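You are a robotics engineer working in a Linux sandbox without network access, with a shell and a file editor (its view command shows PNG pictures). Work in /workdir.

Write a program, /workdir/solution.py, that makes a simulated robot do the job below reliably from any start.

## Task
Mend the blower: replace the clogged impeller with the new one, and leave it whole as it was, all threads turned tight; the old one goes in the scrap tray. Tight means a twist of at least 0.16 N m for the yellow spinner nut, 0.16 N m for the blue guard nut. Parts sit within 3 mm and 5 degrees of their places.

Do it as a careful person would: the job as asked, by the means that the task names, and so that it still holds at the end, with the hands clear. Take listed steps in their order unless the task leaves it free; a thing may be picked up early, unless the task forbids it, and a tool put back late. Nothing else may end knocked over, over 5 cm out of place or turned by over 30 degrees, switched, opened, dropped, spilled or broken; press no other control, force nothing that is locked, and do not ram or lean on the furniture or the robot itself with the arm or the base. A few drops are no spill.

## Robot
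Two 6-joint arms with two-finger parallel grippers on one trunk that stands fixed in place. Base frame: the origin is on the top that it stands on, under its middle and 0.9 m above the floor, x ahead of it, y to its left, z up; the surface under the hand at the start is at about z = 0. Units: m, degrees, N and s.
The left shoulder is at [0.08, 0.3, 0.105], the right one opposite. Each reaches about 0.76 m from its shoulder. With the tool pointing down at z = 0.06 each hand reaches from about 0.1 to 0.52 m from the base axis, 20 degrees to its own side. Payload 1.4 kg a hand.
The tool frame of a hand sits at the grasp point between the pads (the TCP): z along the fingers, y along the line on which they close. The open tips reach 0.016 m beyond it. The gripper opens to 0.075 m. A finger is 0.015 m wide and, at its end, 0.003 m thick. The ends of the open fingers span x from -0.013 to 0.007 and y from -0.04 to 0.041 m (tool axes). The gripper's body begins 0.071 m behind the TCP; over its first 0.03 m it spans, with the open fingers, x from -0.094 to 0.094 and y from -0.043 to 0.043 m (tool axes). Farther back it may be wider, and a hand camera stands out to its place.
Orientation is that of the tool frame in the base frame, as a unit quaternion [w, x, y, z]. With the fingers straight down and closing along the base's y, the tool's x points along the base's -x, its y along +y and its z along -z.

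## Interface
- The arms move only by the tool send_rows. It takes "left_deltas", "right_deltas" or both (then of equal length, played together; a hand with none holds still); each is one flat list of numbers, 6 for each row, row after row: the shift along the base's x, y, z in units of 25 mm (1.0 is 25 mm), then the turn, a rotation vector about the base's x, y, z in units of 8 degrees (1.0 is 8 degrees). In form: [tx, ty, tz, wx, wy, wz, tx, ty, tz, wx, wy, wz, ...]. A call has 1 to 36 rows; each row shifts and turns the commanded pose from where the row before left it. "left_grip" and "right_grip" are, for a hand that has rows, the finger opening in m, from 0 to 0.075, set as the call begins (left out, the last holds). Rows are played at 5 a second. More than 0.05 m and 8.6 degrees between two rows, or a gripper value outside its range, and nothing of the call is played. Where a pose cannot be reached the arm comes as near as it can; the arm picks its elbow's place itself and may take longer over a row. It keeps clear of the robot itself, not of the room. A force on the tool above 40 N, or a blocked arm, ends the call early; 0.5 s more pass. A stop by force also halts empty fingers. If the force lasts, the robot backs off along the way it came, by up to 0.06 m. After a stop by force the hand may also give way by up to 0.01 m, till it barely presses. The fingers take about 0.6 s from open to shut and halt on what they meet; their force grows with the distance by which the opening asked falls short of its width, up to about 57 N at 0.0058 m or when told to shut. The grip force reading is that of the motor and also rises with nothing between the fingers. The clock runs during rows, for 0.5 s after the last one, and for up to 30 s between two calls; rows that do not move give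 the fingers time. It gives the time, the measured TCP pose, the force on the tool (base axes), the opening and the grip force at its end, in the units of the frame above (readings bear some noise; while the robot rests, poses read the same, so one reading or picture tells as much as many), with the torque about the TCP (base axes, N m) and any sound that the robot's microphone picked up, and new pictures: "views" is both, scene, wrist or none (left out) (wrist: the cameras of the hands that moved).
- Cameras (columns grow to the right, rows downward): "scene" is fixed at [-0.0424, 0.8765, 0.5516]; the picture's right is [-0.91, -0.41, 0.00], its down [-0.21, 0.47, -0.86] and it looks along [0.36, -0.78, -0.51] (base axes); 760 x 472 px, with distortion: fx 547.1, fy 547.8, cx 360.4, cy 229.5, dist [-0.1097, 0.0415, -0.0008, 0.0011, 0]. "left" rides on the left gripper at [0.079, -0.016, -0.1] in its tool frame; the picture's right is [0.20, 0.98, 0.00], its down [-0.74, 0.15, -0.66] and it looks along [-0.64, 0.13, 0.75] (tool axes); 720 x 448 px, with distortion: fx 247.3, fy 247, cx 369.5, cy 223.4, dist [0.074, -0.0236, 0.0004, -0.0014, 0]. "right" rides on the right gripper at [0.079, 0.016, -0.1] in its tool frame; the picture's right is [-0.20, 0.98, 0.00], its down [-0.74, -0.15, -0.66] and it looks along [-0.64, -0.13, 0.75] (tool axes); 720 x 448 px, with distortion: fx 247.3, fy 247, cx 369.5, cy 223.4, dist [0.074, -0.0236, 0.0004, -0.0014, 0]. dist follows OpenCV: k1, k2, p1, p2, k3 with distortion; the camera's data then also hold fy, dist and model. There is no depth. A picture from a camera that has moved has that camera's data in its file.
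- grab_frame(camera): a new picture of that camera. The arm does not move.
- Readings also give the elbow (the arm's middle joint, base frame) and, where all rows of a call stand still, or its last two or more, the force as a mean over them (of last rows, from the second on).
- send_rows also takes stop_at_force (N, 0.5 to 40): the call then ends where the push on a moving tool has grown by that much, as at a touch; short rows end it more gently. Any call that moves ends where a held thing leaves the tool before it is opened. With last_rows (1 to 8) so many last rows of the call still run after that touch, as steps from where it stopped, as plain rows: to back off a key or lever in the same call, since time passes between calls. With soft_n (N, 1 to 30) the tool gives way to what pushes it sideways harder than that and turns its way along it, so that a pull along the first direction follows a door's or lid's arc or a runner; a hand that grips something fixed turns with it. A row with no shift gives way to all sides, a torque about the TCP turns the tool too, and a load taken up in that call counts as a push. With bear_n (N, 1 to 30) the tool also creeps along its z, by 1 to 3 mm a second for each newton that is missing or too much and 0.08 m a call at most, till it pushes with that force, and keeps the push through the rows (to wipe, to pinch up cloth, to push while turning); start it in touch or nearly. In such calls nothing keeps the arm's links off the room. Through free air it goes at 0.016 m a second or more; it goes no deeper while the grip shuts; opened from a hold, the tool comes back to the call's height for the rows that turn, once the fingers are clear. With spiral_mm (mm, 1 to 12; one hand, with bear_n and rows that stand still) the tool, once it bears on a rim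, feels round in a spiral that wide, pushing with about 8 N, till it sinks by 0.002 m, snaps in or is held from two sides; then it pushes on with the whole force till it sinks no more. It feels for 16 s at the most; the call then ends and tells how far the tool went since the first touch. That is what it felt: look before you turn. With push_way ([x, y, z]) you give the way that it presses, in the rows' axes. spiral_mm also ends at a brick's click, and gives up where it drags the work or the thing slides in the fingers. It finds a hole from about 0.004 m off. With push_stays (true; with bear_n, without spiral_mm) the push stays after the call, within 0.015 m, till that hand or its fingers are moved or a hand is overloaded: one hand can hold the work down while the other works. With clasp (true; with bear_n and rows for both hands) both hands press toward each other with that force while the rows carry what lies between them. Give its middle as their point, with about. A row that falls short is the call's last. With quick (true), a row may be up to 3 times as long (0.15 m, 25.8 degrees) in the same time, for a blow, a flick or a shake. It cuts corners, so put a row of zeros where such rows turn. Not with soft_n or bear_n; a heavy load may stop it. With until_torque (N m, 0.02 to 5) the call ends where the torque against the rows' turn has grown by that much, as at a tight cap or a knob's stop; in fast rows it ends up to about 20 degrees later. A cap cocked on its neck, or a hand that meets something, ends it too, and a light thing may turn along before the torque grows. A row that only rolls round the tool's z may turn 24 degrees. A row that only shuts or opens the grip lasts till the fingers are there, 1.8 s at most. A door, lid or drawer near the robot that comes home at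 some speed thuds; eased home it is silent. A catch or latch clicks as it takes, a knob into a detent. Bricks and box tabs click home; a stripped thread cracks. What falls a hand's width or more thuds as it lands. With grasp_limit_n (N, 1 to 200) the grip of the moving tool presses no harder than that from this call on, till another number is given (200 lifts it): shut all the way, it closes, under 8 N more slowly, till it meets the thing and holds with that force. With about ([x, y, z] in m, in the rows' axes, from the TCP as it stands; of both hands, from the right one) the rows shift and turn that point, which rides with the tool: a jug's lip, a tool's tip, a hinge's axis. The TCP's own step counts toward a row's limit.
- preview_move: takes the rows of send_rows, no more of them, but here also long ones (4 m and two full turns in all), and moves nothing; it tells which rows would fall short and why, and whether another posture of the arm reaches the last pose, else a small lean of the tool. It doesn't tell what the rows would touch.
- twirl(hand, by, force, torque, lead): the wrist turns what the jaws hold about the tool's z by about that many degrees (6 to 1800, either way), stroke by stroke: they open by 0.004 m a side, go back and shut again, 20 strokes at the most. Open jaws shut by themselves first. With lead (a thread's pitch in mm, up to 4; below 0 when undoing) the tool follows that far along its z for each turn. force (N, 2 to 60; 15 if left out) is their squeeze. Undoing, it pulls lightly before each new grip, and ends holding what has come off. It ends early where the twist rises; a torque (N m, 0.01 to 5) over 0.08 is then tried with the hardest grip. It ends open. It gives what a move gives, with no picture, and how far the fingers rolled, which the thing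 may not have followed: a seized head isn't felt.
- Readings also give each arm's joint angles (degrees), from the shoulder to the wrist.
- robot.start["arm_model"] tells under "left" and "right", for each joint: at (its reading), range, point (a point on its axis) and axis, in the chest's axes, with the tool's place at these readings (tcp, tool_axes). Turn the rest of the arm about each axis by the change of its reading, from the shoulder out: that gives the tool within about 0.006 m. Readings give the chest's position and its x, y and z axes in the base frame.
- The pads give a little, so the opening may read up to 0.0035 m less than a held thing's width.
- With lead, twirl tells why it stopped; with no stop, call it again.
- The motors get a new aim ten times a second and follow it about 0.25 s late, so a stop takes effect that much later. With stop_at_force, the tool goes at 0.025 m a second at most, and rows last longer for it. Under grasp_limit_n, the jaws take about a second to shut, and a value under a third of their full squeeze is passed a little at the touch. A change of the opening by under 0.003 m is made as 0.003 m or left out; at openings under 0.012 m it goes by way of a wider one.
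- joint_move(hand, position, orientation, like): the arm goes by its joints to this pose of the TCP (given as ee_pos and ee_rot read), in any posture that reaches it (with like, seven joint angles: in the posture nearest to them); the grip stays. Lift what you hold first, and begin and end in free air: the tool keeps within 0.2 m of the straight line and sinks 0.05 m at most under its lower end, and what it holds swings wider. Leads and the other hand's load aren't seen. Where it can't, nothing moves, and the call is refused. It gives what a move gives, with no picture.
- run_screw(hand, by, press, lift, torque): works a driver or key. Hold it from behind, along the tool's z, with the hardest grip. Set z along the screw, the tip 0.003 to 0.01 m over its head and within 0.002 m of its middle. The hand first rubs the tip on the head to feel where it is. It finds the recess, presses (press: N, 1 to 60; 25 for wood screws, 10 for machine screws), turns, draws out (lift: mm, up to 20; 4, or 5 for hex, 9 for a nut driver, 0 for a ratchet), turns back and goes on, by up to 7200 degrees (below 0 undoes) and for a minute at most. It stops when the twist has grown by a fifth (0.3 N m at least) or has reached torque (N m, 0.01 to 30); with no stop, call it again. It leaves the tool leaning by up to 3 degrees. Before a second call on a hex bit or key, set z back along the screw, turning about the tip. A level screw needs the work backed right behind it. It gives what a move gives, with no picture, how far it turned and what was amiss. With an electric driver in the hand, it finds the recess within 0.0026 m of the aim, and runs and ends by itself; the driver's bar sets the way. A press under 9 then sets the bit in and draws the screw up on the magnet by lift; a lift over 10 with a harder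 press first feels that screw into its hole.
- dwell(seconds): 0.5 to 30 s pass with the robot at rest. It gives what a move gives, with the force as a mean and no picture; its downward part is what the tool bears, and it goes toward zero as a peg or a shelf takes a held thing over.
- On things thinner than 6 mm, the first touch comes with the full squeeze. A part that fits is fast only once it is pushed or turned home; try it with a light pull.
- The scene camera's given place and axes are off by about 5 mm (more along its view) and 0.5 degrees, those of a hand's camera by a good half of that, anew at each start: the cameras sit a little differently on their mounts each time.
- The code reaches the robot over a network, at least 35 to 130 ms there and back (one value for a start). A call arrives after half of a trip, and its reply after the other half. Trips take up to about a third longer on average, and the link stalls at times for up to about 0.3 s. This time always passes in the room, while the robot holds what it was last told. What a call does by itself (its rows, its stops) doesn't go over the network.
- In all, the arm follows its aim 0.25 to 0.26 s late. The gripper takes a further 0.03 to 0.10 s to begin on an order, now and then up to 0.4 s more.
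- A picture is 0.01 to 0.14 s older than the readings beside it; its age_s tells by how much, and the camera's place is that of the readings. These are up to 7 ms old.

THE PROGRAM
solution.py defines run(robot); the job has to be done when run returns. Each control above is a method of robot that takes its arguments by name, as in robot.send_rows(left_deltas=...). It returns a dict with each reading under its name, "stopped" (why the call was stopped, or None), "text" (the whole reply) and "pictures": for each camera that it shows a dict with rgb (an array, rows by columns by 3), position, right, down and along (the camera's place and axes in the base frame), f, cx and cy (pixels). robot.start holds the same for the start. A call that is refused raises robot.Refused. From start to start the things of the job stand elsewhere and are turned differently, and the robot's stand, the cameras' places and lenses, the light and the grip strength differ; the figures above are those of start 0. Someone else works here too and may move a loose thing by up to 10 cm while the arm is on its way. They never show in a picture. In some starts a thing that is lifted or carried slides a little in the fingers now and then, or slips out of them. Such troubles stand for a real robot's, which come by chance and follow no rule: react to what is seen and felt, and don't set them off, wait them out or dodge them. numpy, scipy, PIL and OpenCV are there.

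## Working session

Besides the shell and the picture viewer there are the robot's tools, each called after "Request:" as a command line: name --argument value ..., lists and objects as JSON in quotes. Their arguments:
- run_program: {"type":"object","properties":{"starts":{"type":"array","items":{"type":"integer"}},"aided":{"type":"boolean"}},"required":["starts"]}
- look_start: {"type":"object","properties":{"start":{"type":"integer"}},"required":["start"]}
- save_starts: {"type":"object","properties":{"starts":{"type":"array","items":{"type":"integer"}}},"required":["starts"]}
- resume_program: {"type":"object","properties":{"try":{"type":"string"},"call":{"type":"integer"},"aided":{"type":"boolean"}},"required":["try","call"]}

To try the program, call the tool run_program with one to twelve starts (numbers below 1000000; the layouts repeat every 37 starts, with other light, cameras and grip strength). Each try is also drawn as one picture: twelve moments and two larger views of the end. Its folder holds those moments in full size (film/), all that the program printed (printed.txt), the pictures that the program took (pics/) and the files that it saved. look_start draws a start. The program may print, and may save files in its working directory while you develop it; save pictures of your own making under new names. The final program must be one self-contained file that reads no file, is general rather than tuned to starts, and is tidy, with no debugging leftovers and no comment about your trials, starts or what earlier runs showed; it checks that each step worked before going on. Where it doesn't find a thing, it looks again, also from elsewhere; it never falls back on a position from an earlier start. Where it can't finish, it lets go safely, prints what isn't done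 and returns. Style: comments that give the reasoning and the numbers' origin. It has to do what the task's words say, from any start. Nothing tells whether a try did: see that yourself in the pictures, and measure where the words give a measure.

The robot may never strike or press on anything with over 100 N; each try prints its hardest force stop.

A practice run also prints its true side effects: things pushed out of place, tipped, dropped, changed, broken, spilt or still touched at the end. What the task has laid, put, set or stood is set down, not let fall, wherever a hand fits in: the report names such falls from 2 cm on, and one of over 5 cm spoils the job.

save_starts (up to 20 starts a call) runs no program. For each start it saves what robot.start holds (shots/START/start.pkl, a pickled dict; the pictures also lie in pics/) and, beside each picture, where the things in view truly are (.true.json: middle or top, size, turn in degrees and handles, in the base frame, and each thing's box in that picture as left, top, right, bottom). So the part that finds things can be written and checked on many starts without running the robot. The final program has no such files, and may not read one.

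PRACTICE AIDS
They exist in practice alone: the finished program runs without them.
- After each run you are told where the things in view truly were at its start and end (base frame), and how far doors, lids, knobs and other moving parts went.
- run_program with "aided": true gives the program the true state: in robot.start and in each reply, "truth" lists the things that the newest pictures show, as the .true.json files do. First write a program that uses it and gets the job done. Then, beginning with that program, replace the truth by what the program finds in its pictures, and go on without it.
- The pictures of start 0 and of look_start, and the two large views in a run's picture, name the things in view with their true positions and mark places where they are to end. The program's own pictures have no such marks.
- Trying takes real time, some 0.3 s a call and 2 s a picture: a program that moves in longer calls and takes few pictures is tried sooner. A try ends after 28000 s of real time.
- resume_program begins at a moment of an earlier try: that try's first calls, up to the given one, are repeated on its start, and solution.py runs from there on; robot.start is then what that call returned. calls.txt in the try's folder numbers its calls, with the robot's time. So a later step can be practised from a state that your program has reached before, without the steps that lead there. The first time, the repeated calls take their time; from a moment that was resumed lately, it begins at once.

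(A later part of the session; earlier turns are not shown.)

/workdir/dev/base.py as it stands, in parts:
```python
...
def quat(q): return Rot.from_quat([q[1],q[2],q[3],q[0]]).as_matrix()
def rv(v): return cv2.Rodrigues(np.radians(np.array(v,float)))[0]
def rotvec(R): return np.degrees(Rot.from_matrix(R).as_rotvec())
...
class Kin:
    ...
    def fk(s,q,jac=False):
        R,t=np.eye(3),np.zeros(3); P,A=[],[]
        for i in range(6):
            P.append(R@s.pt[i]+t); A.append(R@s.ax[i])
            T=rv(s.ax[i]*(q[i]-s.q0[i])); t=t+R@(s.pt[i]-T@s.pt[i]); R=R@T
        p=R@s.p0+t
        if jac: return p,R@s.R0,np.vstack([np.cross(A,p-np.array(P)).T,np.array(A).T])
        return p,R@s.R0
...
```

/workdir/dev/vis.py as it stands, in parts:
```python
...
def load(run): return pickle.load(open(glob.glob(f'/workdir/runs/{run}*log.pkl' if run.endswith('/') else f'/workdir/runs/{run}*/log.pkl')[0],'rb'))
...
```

```bash
cd /workdir; ls; ls dev runs; cat dev/base.py
```

```text
dev
pics
runs
shots
solution.py
start0
dev:
base.py
c.jpg
crop.py
e1.py
e2.py
e3.py
e4.py
fit.py
kin.py
lm.py
m.jpg
m2.jpg
mont.py
poses.pkl
scenes0.jpg
scenes20.jpg
t.py
tab.py
vis.py

runs:
002_start1
004_start0
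005_start0
006_start0
007_start1
007_start2
007_start23
007_start3
007_start4
007_start5
007_start6
007_start9
import numpy as np, pickle, cv2
from scipy.spatial.transform import Rotation as Rot
def quat(q): return Rot.from_quat([q[1],q[2],q[3],q[0]]).as_matrix()
def rv(v): return cv2.Rodrigues(np.radians(np.array(v,float)))[0]
def rotvec(R): return np.degrees(Rot.from_matrix(R).as_rotvec())
def down(yaw,lean=0): return rv([0,0,yaw])@rv([0,-lean,0])@np.diag([-1.,1,-1])
J=[0,1,3,4,5,6]
class Kin:
    def __init__(s,m,chest):
        s.q0=np.array(m['at'])[J]; s.rng=np.array(m['range'])[J]; s.pt=(np.array(m['point'])+chest)[J]; s.ax=np.array(m['axis'])[J]
        s.ax/=np.linalg.norm(s.ax,axis=1)[:,None]
        s.p0=np.array(m['tcp'])+chest; s.R0=Rot.from_matrix(np.array(m['tool_axes']).T).as_matrix()
    def fk(s,q,jac=False):
        R,t=np.eye(3),np.zeros(3); P,A=[],[]
        for i in range(6):
            P.append(R@s.pt[i]+t); A.append(R@s.ax[i])
            T=rv(s.ax[i]*(q[i]-s.q0[i])); t=t+R@(s.pt[i]-T@s.pt[i]); R=R@T
        p=R@s.p0+t
        if jac: return p,R@s.R0,np.vstack([np.cross(A,p-np.array(P)).T,np.array(A).T])
        return p,R@s.R0
    def ik(s,p,R):
        d=p-s.pt[0]; az=np.degrees(np.arctan2(d[1],d[0])); yaw=np.degrees(np.arctan2(-R[0,1],R[1,1]))
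        q=np.array([az*s.ax[0][2],15,90,75,90,((yaw-az+180)%360-180)*s.ax[5][2]])
        for _ in range(30):
            pp,RR,Jm=s.fk(q,True); e=np.r_[p-pp,np.radians(rotvec(R@RR.T))]
            if np.abs(e).max()<1e-5: return q
            dq=np.degrees(np.linalg.solve(Jm.T@Jm+1e-6*np.eye(6),Jm.T@e)); q=q+dq*min(1,20/np.abs(dq).max())
        return None
    def ok(s,q,m=2.): return q is not None and np.all(q>s.rng[:,0]+m) and np.all(q<s.rng[:,1]-m) and q[2]>30
    def az(s,p): return np.degrees(np.arctan2(p[1]-s.pt[0][1],p[0]-s.pt[0][0]))
    def leaned(s,p,R,m=3.):
        a=np.radians(s.az(p)); ax=np.array([np.sin(a),-np.cos(a),0])
        for l in np.arange(0,70,0.5):
            RR=rv(ax*l)@R
            if s.ok(s.ik(p,RR),m): return RR
LOG=[]
class Arm:
    def __init__(s,robot,h,model=None):
        s.robot,s.h=robot,h; s.take(robot.start); s.cp,s.cR=s.p.copy(),s.R.copy()
        s.K=Kin(robot.start['arm_model'][h] if model is None else model[h],np.array(robot.start['chest position']))
    def take(s,r):
        h=s.h; s.r=r
        s.p=np.array(r[h+'_ee_pos']); s.R=quat(r[h+'_ee_rot']); s.q=np.array(r[h+'_joint angles'])[J]; s.F=np.array(r[h+'_wrist_force']); s.M=np.array(r[h+'_moment']); s.w=r[h+'_gripper_width']; s.gf=r[h+'_gripper_force']
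        LOG.append(r); return r
    def sync(s): s.cp,s.cR=s.p.copy(),s.R.copy()
    def extra(s):
        std=('clock','left_ee','right_ee','left_wr','right_wr','left_mo','right_mo','left_gr','right_gr','left_jo','right_jo','left_el','right_el','chest','left joints','right joints')
        return ' | '.join(l for l in s.r['text'].split('\n') if not l.startswith(std))
    def show(s,tag=''):
        print('#%d'%(len(LOG)-1),tag,'t=%.1f'%s.r['clock'],'p',s.p,'dp',np.round((s.p-s.cp)*1000,1),'dR',np.round(rotvec(s.R@s.cR.T),1),'q',s.q,'F',s.F,'M',s.M,'w',s.w,s.gf,s.r['stopped'],s.extra())
    def rows(s,rows,grip=None,**k):
        a={s.h+'_deltas':[float(x) for r in rows for x in r]}
        if grip is not None: a[s.h+'_grip']=grip
        return s.take(s.robot.send_rows(**a,**k))
    def path(s,poses,hold=0,**k):
        rows=[]
        for p,R in poses:
            rows.append(np.r_[(p-s.cp)/0.025,rotvec(R@s.cR.T)/8]); s.cp,s.cR=p,R
        r=s.rows(rows+[np.zeros(6)]*hold,**k)
        if r['stopped'] or 'out of reach' in r['text']: s.sync()
        return r
    def line(s,p,R=None,step=0.03,turn=7.,**k):
        R=s.cR if R is None else R; p=np.array(p,float)
        d=p-s.cp; w=rotvec(R@s.cR.T)
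        n=int(max(1,np.ceil(np.linalg.norm(d)/step),np.ceil(np.linalg.norm(w)/turn)))
        return s.path([(s.cp+d*i/n,rv(w*i/n)@s.cR) for i in range(1,n+1)],**k)
    def go(s,p,R,**k):
        p=np.array(p,float); R=s.K.leaned(p,R); q1=s.K.ik(p,R); q0=s.K.ik(s.cp,s.cR)
        n=1
        while True:
            P=[s.K.fk(q0+(q1-q0)*i/n) for i in range(n+1)]
            if all(np.linalg.norm(a[0]-b[0])<0.035 and np.linalg.norm(rotvec(a[1]@b[1].T))<8 for a,b in zip(P,P[1:])): break
            n+=1
        return s.path(P[1:],**k)
def truth(r,name): return [t for t in r['truth'] if t['name']==name and 'centre' in t]
def save(): pickle.dump(LOG,open('log.pkl','wb'))
```

```bash
cd /workdir; cat dev/vis.py dev/fit.py dev/t.py dev/lm.py dev/e4.py
```

```text
import numpy as np, cv2, pickle, glob
from base import *
class Cam:
    def __init__(s,c):
        s.rgb=c['rgb']; s.p=np.array(c['position'],float); s.R=Rot.from_matrix(np.array([c['right'],c['down'],c['along']]).T).as_matrix()
        s.f=np.array([c['f'],c.get('fy',c['f'])]); s.c=np.array([c['cx'],c['cy']]); s.d=np.array(c.get('dist',np.zeros(5)),float)
    def proj(s,P,p=None,R=None):
        X=(np.asarray(P)-(s.p if p is None else p))@(s.R if R is None else R)
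        z=np.maximum(X[...,2],1e-3); x,y=X[...,0]/z,X[...,1]/z; r2=np.minimum(x*x+y*y,3.6); k1,k2,p1,p2,k3=s.d
        k=1+r2*(k1+r2*(k2+r2*k3))
        return np.stack([x*k+2*p1*x*y+p2*(r2+2*x*x),y*k+p1*(r2+2*y*y)+2*p2*x*y],-1)*s.f+s.c
    def ray(s,uv):
        K=np.array([[s.f[0],0,s.c[0]],[0,s.f[1],s.c[1]],[0,0,1]])
        n=cv2.undistortPointsIter(np.array(uv,float).reshape(-1,1,2),K,s.d,None,None,(3,40,1e-9)).reshape(-1,2)
        return np.c_[n,np.ones(len(n))]@s.R.T
    def hit(s,uv,z):
        d=s.ray(uv); return s.p+d*((z-s.p[2])/d[:,2])[:,None]
def circle(c,r,n=72):
    a=np.arange(n)*2*np.pi/n; return np.array(c)+r*np.c_[np.cos(a),np.sin(a),0*a]
def load(run): return pickle.load(open(glob.glob(f'/workdir/runs/{run}*log.pkl' if run.endswith('/') else f'/workdir/runs/{run}*/log.pkl')[0],'rb'))
def draw(cam,curves,sc=2,col=(0,255,0),im=None):
    if im is None: im=cv2.resize(cam.rgb[...,::-1],None,fx=sc,fy=sc,interpolation=cv2.INTER_CUBIC)
    for P in curves:
        for u in cam.proj(P):
            if np.abs(u).max()<3000: cv2.circle(im,tuple(np.round(((u+0.5)*sc-0.5)*8).astype(int)),8,col,-1,cv2.LINE_AA,3)
    return im
from vis import *
from scipy.ndimage import map_coordinates
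# an edge model is an array of rows: x y z(top) nx ny drop(polarity wall height) polarity
def ring(c,r,z,out,drop,pol,n):
    a=(np.arange(n)+.5)*2*np.pi/n; u=np.c_[np.cos(a),np.sin(a)]
    return np.c_[np.array(c)+r*u,np.full(n,z),u*out,np.full(n,drop),np.full(n,pol)]
def seg(a,b,z,drop,pol,n):
    a,b=np.array(a,float),np.array(b,float); t=(np.arange(n)+.5)/n; d=(b-a)/np.linalg.norm(b-a)
    return np.c_[a+t[:,None]*(b-a),np.full(n,z),np.tile([d[1],-d[0]],(n,1)),np.full(n,drop),np.full(n,pol)]
def place(M,xy,yaw):
    R=rv([0,0,yaw])[:2,:2]; M=M.copy(); M[:,:2]=M[:,:2]@R.T+np.array(xy)[:2]; M[:,3:5]=M[:,3:5]@R.T; return M
G0=dict(ro=.087,ri=.060,zt=.120,th=.004,r1=.036,r2=.039,zs=.120,ths=.003,w=.0017,rk=.012,zk=.14,rn=.0125,zn=.136,rh=.003,d=.098)
def guard(G=G0,nuts=True):
    M=[ring((0,0),G['ro'],G['zt'],1,G['th'],0,120),ring((0,0),G['ri'],G['zt'],-1,G['th'],1,96),
       ring((0,0),G['r1'],G['zs'],-1,G['ths'],1,32),ring((0,0),G['r2'],G['zs'],1,G['ths'],1,32),ring((0,0),G['rk'],G['zk'],1,.02,0,24)]
    for k in range(8):
        for a,b,n in ((.017,.033,4),(.042,.057,4)):
            M+=[place(seg((a,-G['w']),(b,-G['w']),G['zs'],G['ths'],1,n),(0,0),45*k),place(seg((b,G['w']),(a,G['w']),G['zs'],G['ths'],1,n),(0,0),45*k)]
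    if nuts:
        for s in (-1,1): M+=[ring((s*G['d'],0),G['rn'],G['zn'],1,.016,2,24),ring((s*G['d'],0),G['rh'],G['zn'],-1,0,1,10)]
    return np.vstack(M)
def prep(cam):
    im=cam.rgb.astype(np.float32); cam.im=cv2.GaussianBlur(im,(0,0),0.8); cam.lum=np.sqrt(cam.im.mean(2)+10)*16
    cam.gx=cv2.Sobel(cv2.GaussianBlur(cam.lum,(0,0),1.5),-1,1,0)/8; cam.gy=cv2.Sobel(cv2.GaussianBlur(cam.lum,(0,0),1.5),-1,0,1)/8
def geom(cam,M,p,R):
    P=M[:,:3]; N=np.c_[M[:,3:5],np.zeros(len(M))]; T=np.cross([0,0,1.],N)
    u=cam.proj(P,p,R); t=cam.proj(P+T*1e-4,p,R)-u; t/=np.linalg.norm(t,axis=1)[:,None]+1e-12
    n=np.c_[t[:,1],-t[:,0]]; n*=np.sign(((cam.proj(P+N*1e-4,p,R)-u)*n).sum(1))[:,None]
    w=((cam.proj(P-M[:,5:6]*[0,0,1],p,R)-u)*n).sum(1)
    ok=(u>3).all(1)&(u<np.array(cam.rgb.shape[1::-1])-4).all(1)&((P-p)@R[:,2]>0.02)
    return u,n,w,ok
def shift_search(cam,M,p,R,rad=60):
    u,n,w,ok=geom(cam,M,p,R); use=ok&(M[:,6]==1)&(w<2.5); u=np.round(u[use]).astype(int); n=n[use]
    gx,gy=[cv2.copyMakeBorder(g,rad,rad,rad,rad,0) for g in (cam.gx,cam.gy)]; S=0
    for (x,y),(a,b) in zip(u,n): S=S+np.clip(-(gx[y:y+2*rad+1,x:x+2*rad+1]*a+gy[y:y+2*rad+1,x:x+2*rad+1]*b),-6,6)
    j,i=np.unravel_index(S.argmax(),S.shape); return np.array([i-rad,j-rad]),u.mean(0),S.max()/len(u)
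def measure(cam,M,p,R,rad):
    u,n,w,ok=geom(cam,M,p,R); ok&=w<1.0
    s=np.arange(-rad-4,rad+4.01,0.5); t=np.c_[-n[:,1],n[:,0]]; S=[]
    for k in (-2.5,-1.25,0,1.25,2.5):
        X=(u[:,None]+s[None,:,None]*n[:,None]+k*t[:,None]).astype(np.float32)
        S.append(cv2.remap(cam.im,X[...,0],X[...,1],cv2.INTER_LINEAR,borderMode=cv2.BORDER_REPLICATE))
    S=np.array(S); prof=S.mean(0); rough=S.mean(3).std(0)
    d=prof[:,6:-8]-prof[:,8:-6]; s=s[7:-7]; lum=d.mean(2)
    rough=sum(rough[:,k:k+len(s)] for k in range(0,5))/5
    g=np.where(M[:,6:7]==1,lum,np.where(M[:,6:7]==2,d[...,2]-d[...,0],np.linalg.norm(d,axis=2)/1.7))
    q=g/(1+rough); pk=(g[:,1:-1]>=g[:,:-2])&(g[:,1:-1]>g[:,2:])
    sc=np.where(pk,np.tanh(q[:,1:-1]/8)*np.exp(-.5*(s[1:-1]/rad)**2),0)
    j=sc.argmax(1)+1; i=np.arange(len(M)); a,b,c=g[i,j-1],g[i,j],g[i,j+1]
    off=s[j]+0.25*(a-c)/np.minimum(a-2*b+c,-1e-6); ok&=(sc.max(1)>0)&(q[i,j]>1.2)
    return u+off[:,None]*n,n,ok,np.tanh(q[i,j]/4)
def refine(cam,M,p,R,rads=(14,10,7,5,3,2,2),sp=.01,sr=4.):
    p0,R0=p,R; c=M[:,:3].mean(0)
    for rad in rads:
        e,n,ok,wt=measure(cam,M,p,R,rad); e,n,wt,P=e[ok],n[ok],wt[ok],M[ok,:3]
        f=lambda x:((cam.proj(P,p+x[:3],rv(x[3:])@R)-e)*n).sum(1)
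        for _ in range(4):
            r=f(np.zeros(6)); h=np.array([1e-5]*3+[1e-2]*3); Jm=np.array([(f(np.eye(6)[k]*h[k])-r)/h[k] for k in range(6)]).T
            W=wt/(1+(r/(rad/3))**2)**2; Pr=np.diag([1/sp**2]*3+[1/sr**2]*3); x0=np.r_[p-p0,rotvec(R@R0.T)]
            H=Jm.T@(Jm*W[:,None])+Pr; x=-np.linalg.solve(H,Jm.T@(W*r)+Pr@x0); p=p+x[:3]; R=rv(x[3:])@R
    return p,R,(ok,e,n,wt,r)
def solve(cam,M):
    prep(cam); sh,c,sc=shift_search(cam,M,cam.p,cam.R)
    a,b=cam.ray([c+sh,c]); a/=np.linalg.norm(a); b/=np.linalg.norm(b); R=rv(np.degrees(np.cross(a,b)))@cam.R
    return refine(cam,M,cam.p,R)
from fit import *
from scipy.optimize import least_squares
from scipy.sparse import lil_matrix
V=[]
for run in ['005_start0/']+[f'007_start{s}/' for s in (1,2,3,4,5,6,9,23)]:
    L=load(run); G=truth(L[0],'grey inlet guard')[0]
    for i,r in enumerate(L[1:19],1):
        for h in r['pictures']:
            if h!='scene':
                cam=Cam(r['pictures'][h]); cam.tp,cam.tR,_=solve(cam,place(guard(),G['centre'],G['yaw'])); V.append((run,i,h,cam,G,r))
Gp=dict(G0); keys=['ri','r1','r2','zs','w','rk','zk','rn','zn','rh','ro']
for it in range(3):
    D=[]
    for run,i,h,cam,G,r in V:
        cam.tp,cam.tR,(ok,e,n,wt,res)=refine(cam,place(guard(Gp),G['centre'],G['yaw']),cam.tp,cam.tR,rads=(4,3,2.5),sp=.05,sr=20)
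        D.append((ok,e,n,wt)); cam.q=(np.abs(res)<0.7).mean()
    use=[k for k in range(len(V)) if V[k][3].q>0.6]
    # Schur solve for the geometry
    H=np.zeros((len(keys),)*2); b=np.zeros(len(keys))
    for k in use:
        run,i,h,cam,G,r=V[k]; ok,e,n,wt=D[k]
        def f(x,g):
            return ((cam.proj(place(guard(g),G['centre'],G['yaw'])[ok,:3],cam.tp+x[:3],rv(x[3:])@cam.tR)-e)*n).sum(1)
        r0=f(np.zeros(6),Gp); hh=[1e-5]*3+[1e-2]*3
        A=np.array([(f(np.eye(6)[j]*hh[j],Gp)-r0)/hh[j] for j in range(6)]).T
        B=np.array([(f(np.zeros(6),{**Gp,q:Gp[q]+1e-5})-r0)/1e-5 for q in keys]).T
        W=np.sqrt(wt/(1+(r0/1.0)**2)**2)[:,None]; A,B,r0=A*W,B*W,r0*W[:,0]
        B=B-A@np.linalg.lstsq(A,B,rcond=None)[0]; H+=B.T@B; b+=B.T@r0
    dx=-np.linalg.solve(H,b)
    for q,d in zip(keys,dx): Gp[q]+=d
    print(len(use),len(V),{q:round(float(Gp[q])*1000,2) for q in keys})
out=[]
for run,i,h,cam,G,r in V:
    Rr=quat(r[h+'_ee_rot']); pr=np.array(r[h+'_ee_pos']); dR=cam.tR@cam.R.T; tp=cam.tp+dR@(pr-cam.p)
    q=np.array(r[h+'_joint angles'])[J]
    print(run[4:],i,'q%.2f'%cam.q,'dTCP',np.round((tp-pr)*1000,1),'dR',np.round(rotvec(dR),1),np.round(q).astype(int))
    out.append((run,i,h,cam.q,cam.tp,cam.tR,cam.p,cam.R,{k:v for k,v in r.items() if k!='pictures'}))
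pickle.dump(out,open('poses.pkl','wb'))
ims=[]
for k in (3,10,15,20,44,-2):
    run,i,h,cam,G,r=V[k]; cam.p,cam.R=cam.tp,cam.tR; ims.append(draw(cam,[place(guard(Gp),G['centre'],G['yaw'])[:,:3]],sc=1.4)[:450])
cv2.imwrite('m.jpg',np.vstack([np.hstack(ims[i:i+2]) for i in (0,2,4)]),[1,92])
import sys,cv2,numpy as np,pickle,glob
# lm.py run cols scale idx[:cam] ...
run,cols,sc=sys.argv[1],int(sys.argv[2]),float(sys.argv[3]); ims=[]
L=pickle.load(open(glob.glob(f'/workdir/runs/{run}*/log.pkl')[0],'rb'))
A=sys.argv[4:] or [f'{i}:{c}' for i,r in enumerate(L) for c in r.get('pictures',{}) if i]
for a in A:
    i,_,c=a.partition(':'); P=L[int(i)]['pictures']; c=c or [k for k in P if k!='scene'][0]
    im=P[c]['rgb'][...,::-1].copy(); im=cv2.resize(im,(int(720*sc),int(448*sc)),interpolation=cv2.INTER_AREA if sc<1 else cv2.INTER_CUBIC)
    cv2.putText(im,a,(4,16),0,0.55,(0,255,255),2); ims.append(im)
while len(ims)%cols: ims.append(ims[0]*0)
cv2.imwrite('/workdir/dev/m.jpg',np.vstack([np.hstack(ims[i:i+cols]) for i in range(0,len(ims),cols)]),[1,92])
def run(robot):
    g=np.array(truth(robot.start,'grey inlet guard')[0]['centre']); yaw=truth(robot.start,'grey inlet guard')[0]['yaw']; g[2]=0
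    L=Arm(robot,'left' if g[1]>0 else 'right')
    u=np.array([np.cos(np.radians(yaw)),np.sin(np.radians(yaw)),0])*0.098
    n1,n2=sorted([g+u,g-u],key=lambda n:np.linalg.norm((n-L.K.pt[0])[:2]))
    Z=lambda z:np.array([0,0,z])
    def go(p,dyaw,tag,lean=0,**k):
        L.go(p,down(L.K.az(p)+dyaw,lean),**{'views':'wrist','hold':1,**k}); L.show(tag)
    go(L.p*[0.9,1,0]+Z(0.22),0,'up',views='none')
    go(g+Z(0.19),0,'g')
    go(g+Z(0.18),80,'g',grip=0.05)
    go(g+Z(0.18),0,'g',grip=0.026)
    go(g+Z(0.18),-80,'g',grip=0.0)
    go(n2+Z(0.18),0,'n2',grip=0.045)
    go(n1+Z(0.175),0,'n1')
    save()
```

```bash
cd /workdir; python3 dev/lm.py 007_start1 2 1.0 0:scene 2 3 5 6 7; ls runs/007_start1 runs/006_start0; cat runs/006_start0/printed.txt | cut -c1-330
```

```text
runs/006_start0:
calls.txt
film
film.png
log.pkl
pics
printed.txt
solution.py

runs/007_start1:
calls.txt
film
film.png
log.pkl
pics
printed.txt
solution.py
#1 up t=1.6 p [0.3618 0.299  0.1992] dp [ 1.8 -1.  -0.8] dR [-0.1 -0.   0.2] q [ 0.1 10.  75.5 84.9 89.9  0.3] F [2.1 0.1 0.6] M [ 0.   -0.02  0.02] w 0.0751 0.1 None left_mean force: [1.75, 0.11, 1.35] | right_mean force: [0.0, 0.05, -0.4]
#2 n1 t=3.7 p [0.2215 0.1964 0.1692] dp [ 0.5 -0.6 -0.8] dR [-0.1  0.1  0.1] q [ 32.6  -8.9 102.4  84.5  89.9   0. ] F [ 1.  -0.7  0.5] M [ 0.01 -0.01 -0.01] w 0.0449 0.1 None left_mean force: [0.68, -0.72, 0.8] | right_mean force: [0.21, 0.11, 0.13]
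#3 n1 t=4.9 p [0.2212 0.1973 0.14  ] dp [0.2 0.3 1. ] dR [-0.2 -0.2  0.2] q [ 32.4  -8.1 108.7  79.3  89.9   0. ] F [-0.2 -0.8  0.8] M [0.02 0.01 0.01] w 0.0449 0.1 None left_mean force: [0.01, -0.57, 0.56] | right_mean force: [0.21, -0.18, -0.03]
#4 twirl t=84.2 p [0.2218 0.1948 0.1369] dp [ 0.8 -2.2 -2.1] dR [  0.2  -0.8 108.8] q [ 20.5 -19.5 117.8  81.7  90.7  96.8] F [-0.1 -0.4 -0.2] M [ 0.03  0.   -0.01] w 0.0751 0.1 None left_mean force: [0.68, -0.03, 0.28] | right_mean force: [0.0, 0.05, 0.15] | fingers rolled: -171.0 | strokes: 4
     [([0.221, 0.196, 0.129], 112.0, 0), ([0.346, 0.045, 0.129], -51.0, 0)] [0.292, 0.127, 0.064]
#6 twirl t=143.3 p [0.2223 0.1969 0.1396] dp [ 1.3 -0.1  0.6] dR [ -0.5  -1.4 108.3] q [ 20.1 -20.1 117.6  81.7  91.   95.7] F [ 0.  -0.7  0.9] M [0.01 0.   0.01] w 0.0745 0.1 None left_mean force: [0.72, -0.16, 0.73] | right_mean force: [-1.47, -0.2, -0.41] | fingers rolled: -360.0 | strokes: 3
     [([0.221, 0.196, 0.13], 100.0, 0), ([0.346, 0.045, 0.129], -51.0, 0)] [0.291, 0.127, 0.064]
#8 twirl t=178.7 p [0.222  0.1957 0.1404] dp [ 1.  -1.3  1.4] dR [-1.000e-01 -7.000e-01  1.073e+02] q [ 20.2 -19.4 117.   82.1  90.6  94.9] F [ 0.  -0.1  0.2] M [ 0.02  0.03 -0.01] w 0.0377 0.1 None left_mean force: [0.33, -0.19, 0.05] | right_mean force: [-1.49, -0.12, -0.5] | fingers rolled: -360.0 | strokes: 3
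     [([0.221, 0.196, 0.131], 98.0, 0), ([0.346, 0.045, 0.129], -51.0, 0)] [0.291, 0.127, 0.064]
#10 twirl t=241.6 p [0.2211 0.1948 0.1423] dp [ 0.1 -2.2  3.3] dR [ -0.2  -0.8 105.8] q [ 20.3 -19.3 116.5  82.4  90.5  93.5] F [-0.1  0.1  0.5] M [0.02 0.01 0.01] w 0.0377 0.1 None left_mean force: [0.29, 0.1, -0.08] | right_mean force: [-1.52, -0.23, -0.69] | fingers rolled: -720.0 | strokes: 5
     [([0.221, 0.196, 0.133], 96.0, 0), ([0.346, 0.045, 0.129], -50.0, 0)] [0.291, 0.127, 0.064]
clock: 241.6
left_ee_pos: [0.2211, 0.1948, 0.1423]
left_ee_rot: [0.006, -0.596, 0.803, 0.0]
left_wrist_force: [-0.1, 0.1, 0.5]
left_mean force: [0.29, 0.1, -0.08]
left_moment: [0.02, 0.01, 0.01]
left_gripper_width: 0.0377
left_gripper_force: 0.1
left_joint angles: [20.3, -19.3, 0.0, 116.5, 82.4, 90.5, 93.5]
left_elbow: [-0.003, 0.3231, 0.3541]
right_ee_pos: [0.4, -0.2973, 0.1327]
right_ee_rot: [-0.001, 0.0, 1.0, 0.001]
right_wrist_force: [-1.6, 0.0, -0.6]
right_mean force: [-1.52, -0.23, -0.69]
right_moment: [-0.02, -0.01, 0.0]
right_gripper_width: 0.0751
right_gripper_force: 0.0
right_joint angles: [0.3, 25.6, 0.0, 71.5, 83.1, 89.9, 0.3]
right_elbow: [0.1939, -0.2989, 0.343]
chest position: [0.0001, 0.0001, 0.105]
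chest axes: [[1.0, 0.0, 0.0], [0.0, 1.0, 0.0], [0.0, 0.0, 1.0]]
fingers rolled: -720.0
strokes: 5
```

View /workdir/dev/m.jpg

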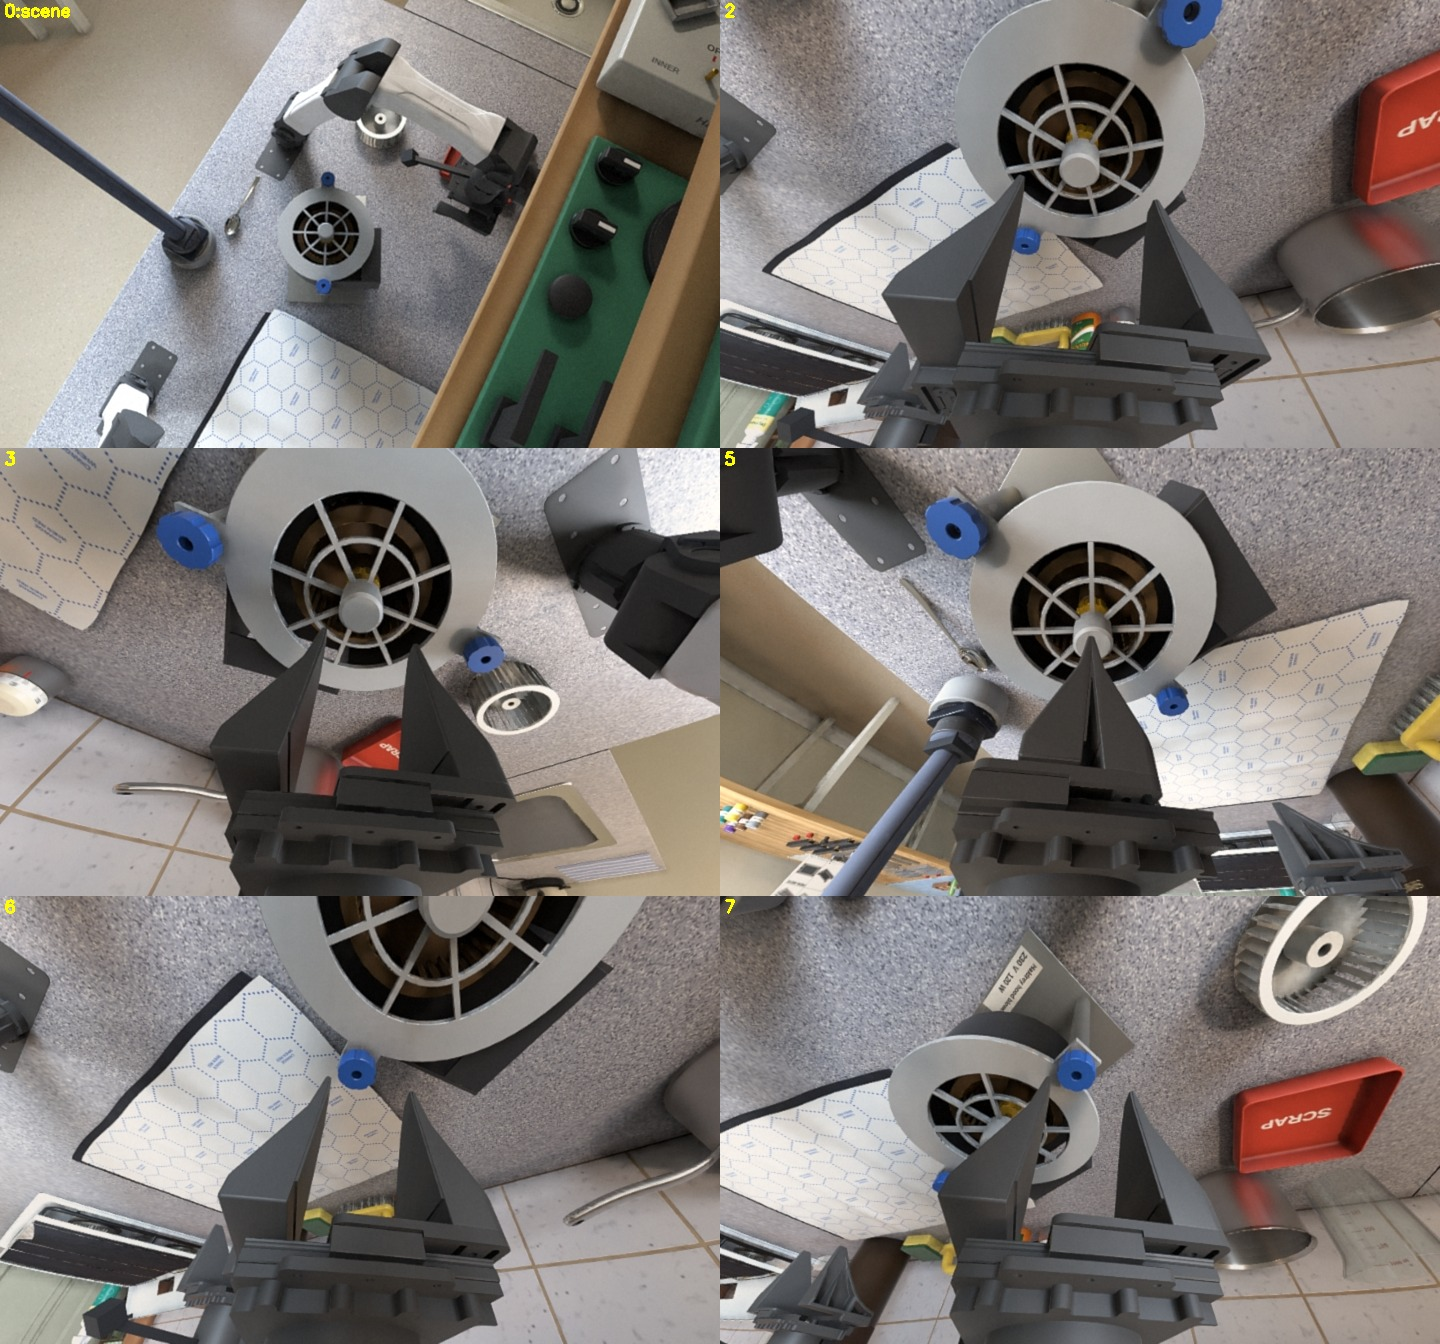

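```bash
cd /workdir/dev; cat > t2.py <<'E'
from vis import *
from scipy.optimize import least_squares
np.set_printoptions(linewidth=200,suppress=True,precision=2)
D=pickle.load(open('poses.pkl','rb'))
runs=sorted(set(d[0] for d in D))
for run in runs:
    L=load(run); V=[d for d in D if d[0]==run and d[3]>0.6]; h=V[0][2]
    K=Kin(L[0]['arm_model'][h],np.array(L[0]['chest position']))
    if run==runs[0]: print(K.pt,K.ax,K.q0,K.p0,K.rng)
    def res(x,show=False):
        out=[]
        for _,i,h,q,tp,tR,cp,cR,r in V:
            q=np.array(r[h+'_joint angles'])[J]; pr=np.array(r[h+'_ee_pos']); Rr=quat(r[h+'_ee_rot'])
            a,A,Jm=K.fk(q,True); 
            dq=x[:6].copy()
            b,B=K.fk(q+dq)
            dR=B@A.T; p=pr+(b-a); R=dR@Rr
            m=Rr.T@(cp-pr); Mr=Rr.T@cR
            camp=p+R@(m+x[6:9]/1000); camR=R@rv(x[9:12])@Mr
            # residual as displacement of the TCP
            t=cR.T@(pr-cp)
            out.append(np.r_[((camp+camR@t)-(tp+tR@t))*1000/0.5,rotvec(camR@tR.T)/0.3])
        if show: print(np.array(out)*[.5,.5,.5,.3,.3,.3])
        return np.r_[np.ravel(out),x[:6]/3,x[6:9]/3,x[9:12]/.4]
    s=least_squares(res,np.zeros(12))
    e=s.fun[:-12].reshape(-1,6)*[.5,.5,.5,.3,.3,.3]
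    print(run,len(V),s.x,'rms',e.std(0))
    if 'start23' in run or 'start3' in run: res(s.x,True)
E
python3 t2.py
```

```text
[[0.06 0.3  0.06]
 [0.08 0.3  0.1 ]
 [0.19 0.3  0.34]
 [0.44 0.3  0.37]
 [0.48 0.3  0.3 ]
 [0.44 0.3  0.26]] [[ 0.  0. -1.]
 [ 0.  1.  0.]
 [ 0.  1.  0.]
 [ 0.  1.  0.]
 [ 1. -0.  0.]
 [-0.  0.  1.]] [ 0.28 25.02 71.97 82.95 89.78  0.36] [0.4  0.3  0.13] [[-148.  173.]
 [ -88.  118.]
 [   2.  175.]
 [ -88.   88.]
 [   2.  178.]
 [-118.  118.]]
005_start0/ 17 [ 0.3  -0.03 -1.2   1.11  0.47  0.52  1.66 -1.54  3.84  0.04 -0.16  0.04] rms [0.47 0.36 0.34 0.08 0.16 0.14]
007_start1/ 6 [-2.02  1.08  0.09  1.72  0.31 -0.52  2.86 -0.88 -7.97  0.43  0.42  0.03] rms [1.66 0.89 0.99 0.29 0.26 0.15]
007_start2/ 6 [ 1.51 -0.52 -0.3  -0.43  1.44  0.    1.49  2.15  3.54  0.16 -0.27 -0.08] rms [0.64 0.43 0.66 0.21 0.12 0.13]
007_start23/ 6 [ -0.84   4.46  -2.69   3.24   1.41  -2.52   5.1    1.93 -11.03   0.17   0.65  -0.06] rms [1.46 2.4  1.47 0.36 0.26 0.11]
[[-0.78 -0.03 -0.59  0.17 -0.29  0.09]
 [-0.73  1.97  0.8   0.29 -0.86  0.18]
 [-1.42 -1.35 -1.11  0.15 -0.1  -0.06]
 [ 2.29 -1.43  1.63  1.16 -0.11 -0.15]
 [-2.36  2.66 -2.62  0.23 -0.42  0.03]
 [ 0.29 -4.58  1.14  0.26 -0.21 -0.02]]
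007_start3/ 6 [ 1.92 -3.31  2.75 -3.16  1.13  1.51 -2.43  0.17  1.91 -0.02 -0.14 -0.04] rms [0.73 2.89 1.07 0.09 0.12 0.13]
[[ 0.35 -0.39 -0.27  0.03  0.06 -0.03]
 [-0.45 -0.11 -1.47  0.07  0.38  0.17]
 [ 0.58 -0.25  0.34 -0.01  0.08 -0.07]
 [ 0.44  0.98 -0.76 -0.09  0.13 -0.24]
 [ 0.83 -5.27  0.53  0.02 -0.01  0.07]
 [ 1.99  4.6   1.92 -0.2   0.11  0.02]]
007_start4/ 6 [ 0.54 -0.31 -0.01  0.21  1.48  1.65  0.02  0.94  1.49  0.09 -0.06 -0.  ] rms [0.36 0.39 0.29 0.08 0.1  0.13]
007_start5/ 6 [ 0.83 -0.57 -1.39  0.97 -1.6   0.04  1.16  1.38  9.91  0.75 -0.73 -0.03] rms [1.4  0.82 1.23 0.37 0.19 0.13]
007_start6/ 6 [ 0.26 -0.03 -1.42  0.95 -1.27 -1.58  3.24 -2.06  2.93 -0.08 -0.13  0.07] rms [0.29 0.41 0.77 0.16 0.11 0.12]
007_start9/ 6 [-0.61  0.88  0.25 -0.05 -1.19 -1.51 -1.99  0.55  0.23 -0.2   0.21  0.02] rms [0.73 0.71 0.69 0.16 0.04 0.11]
```

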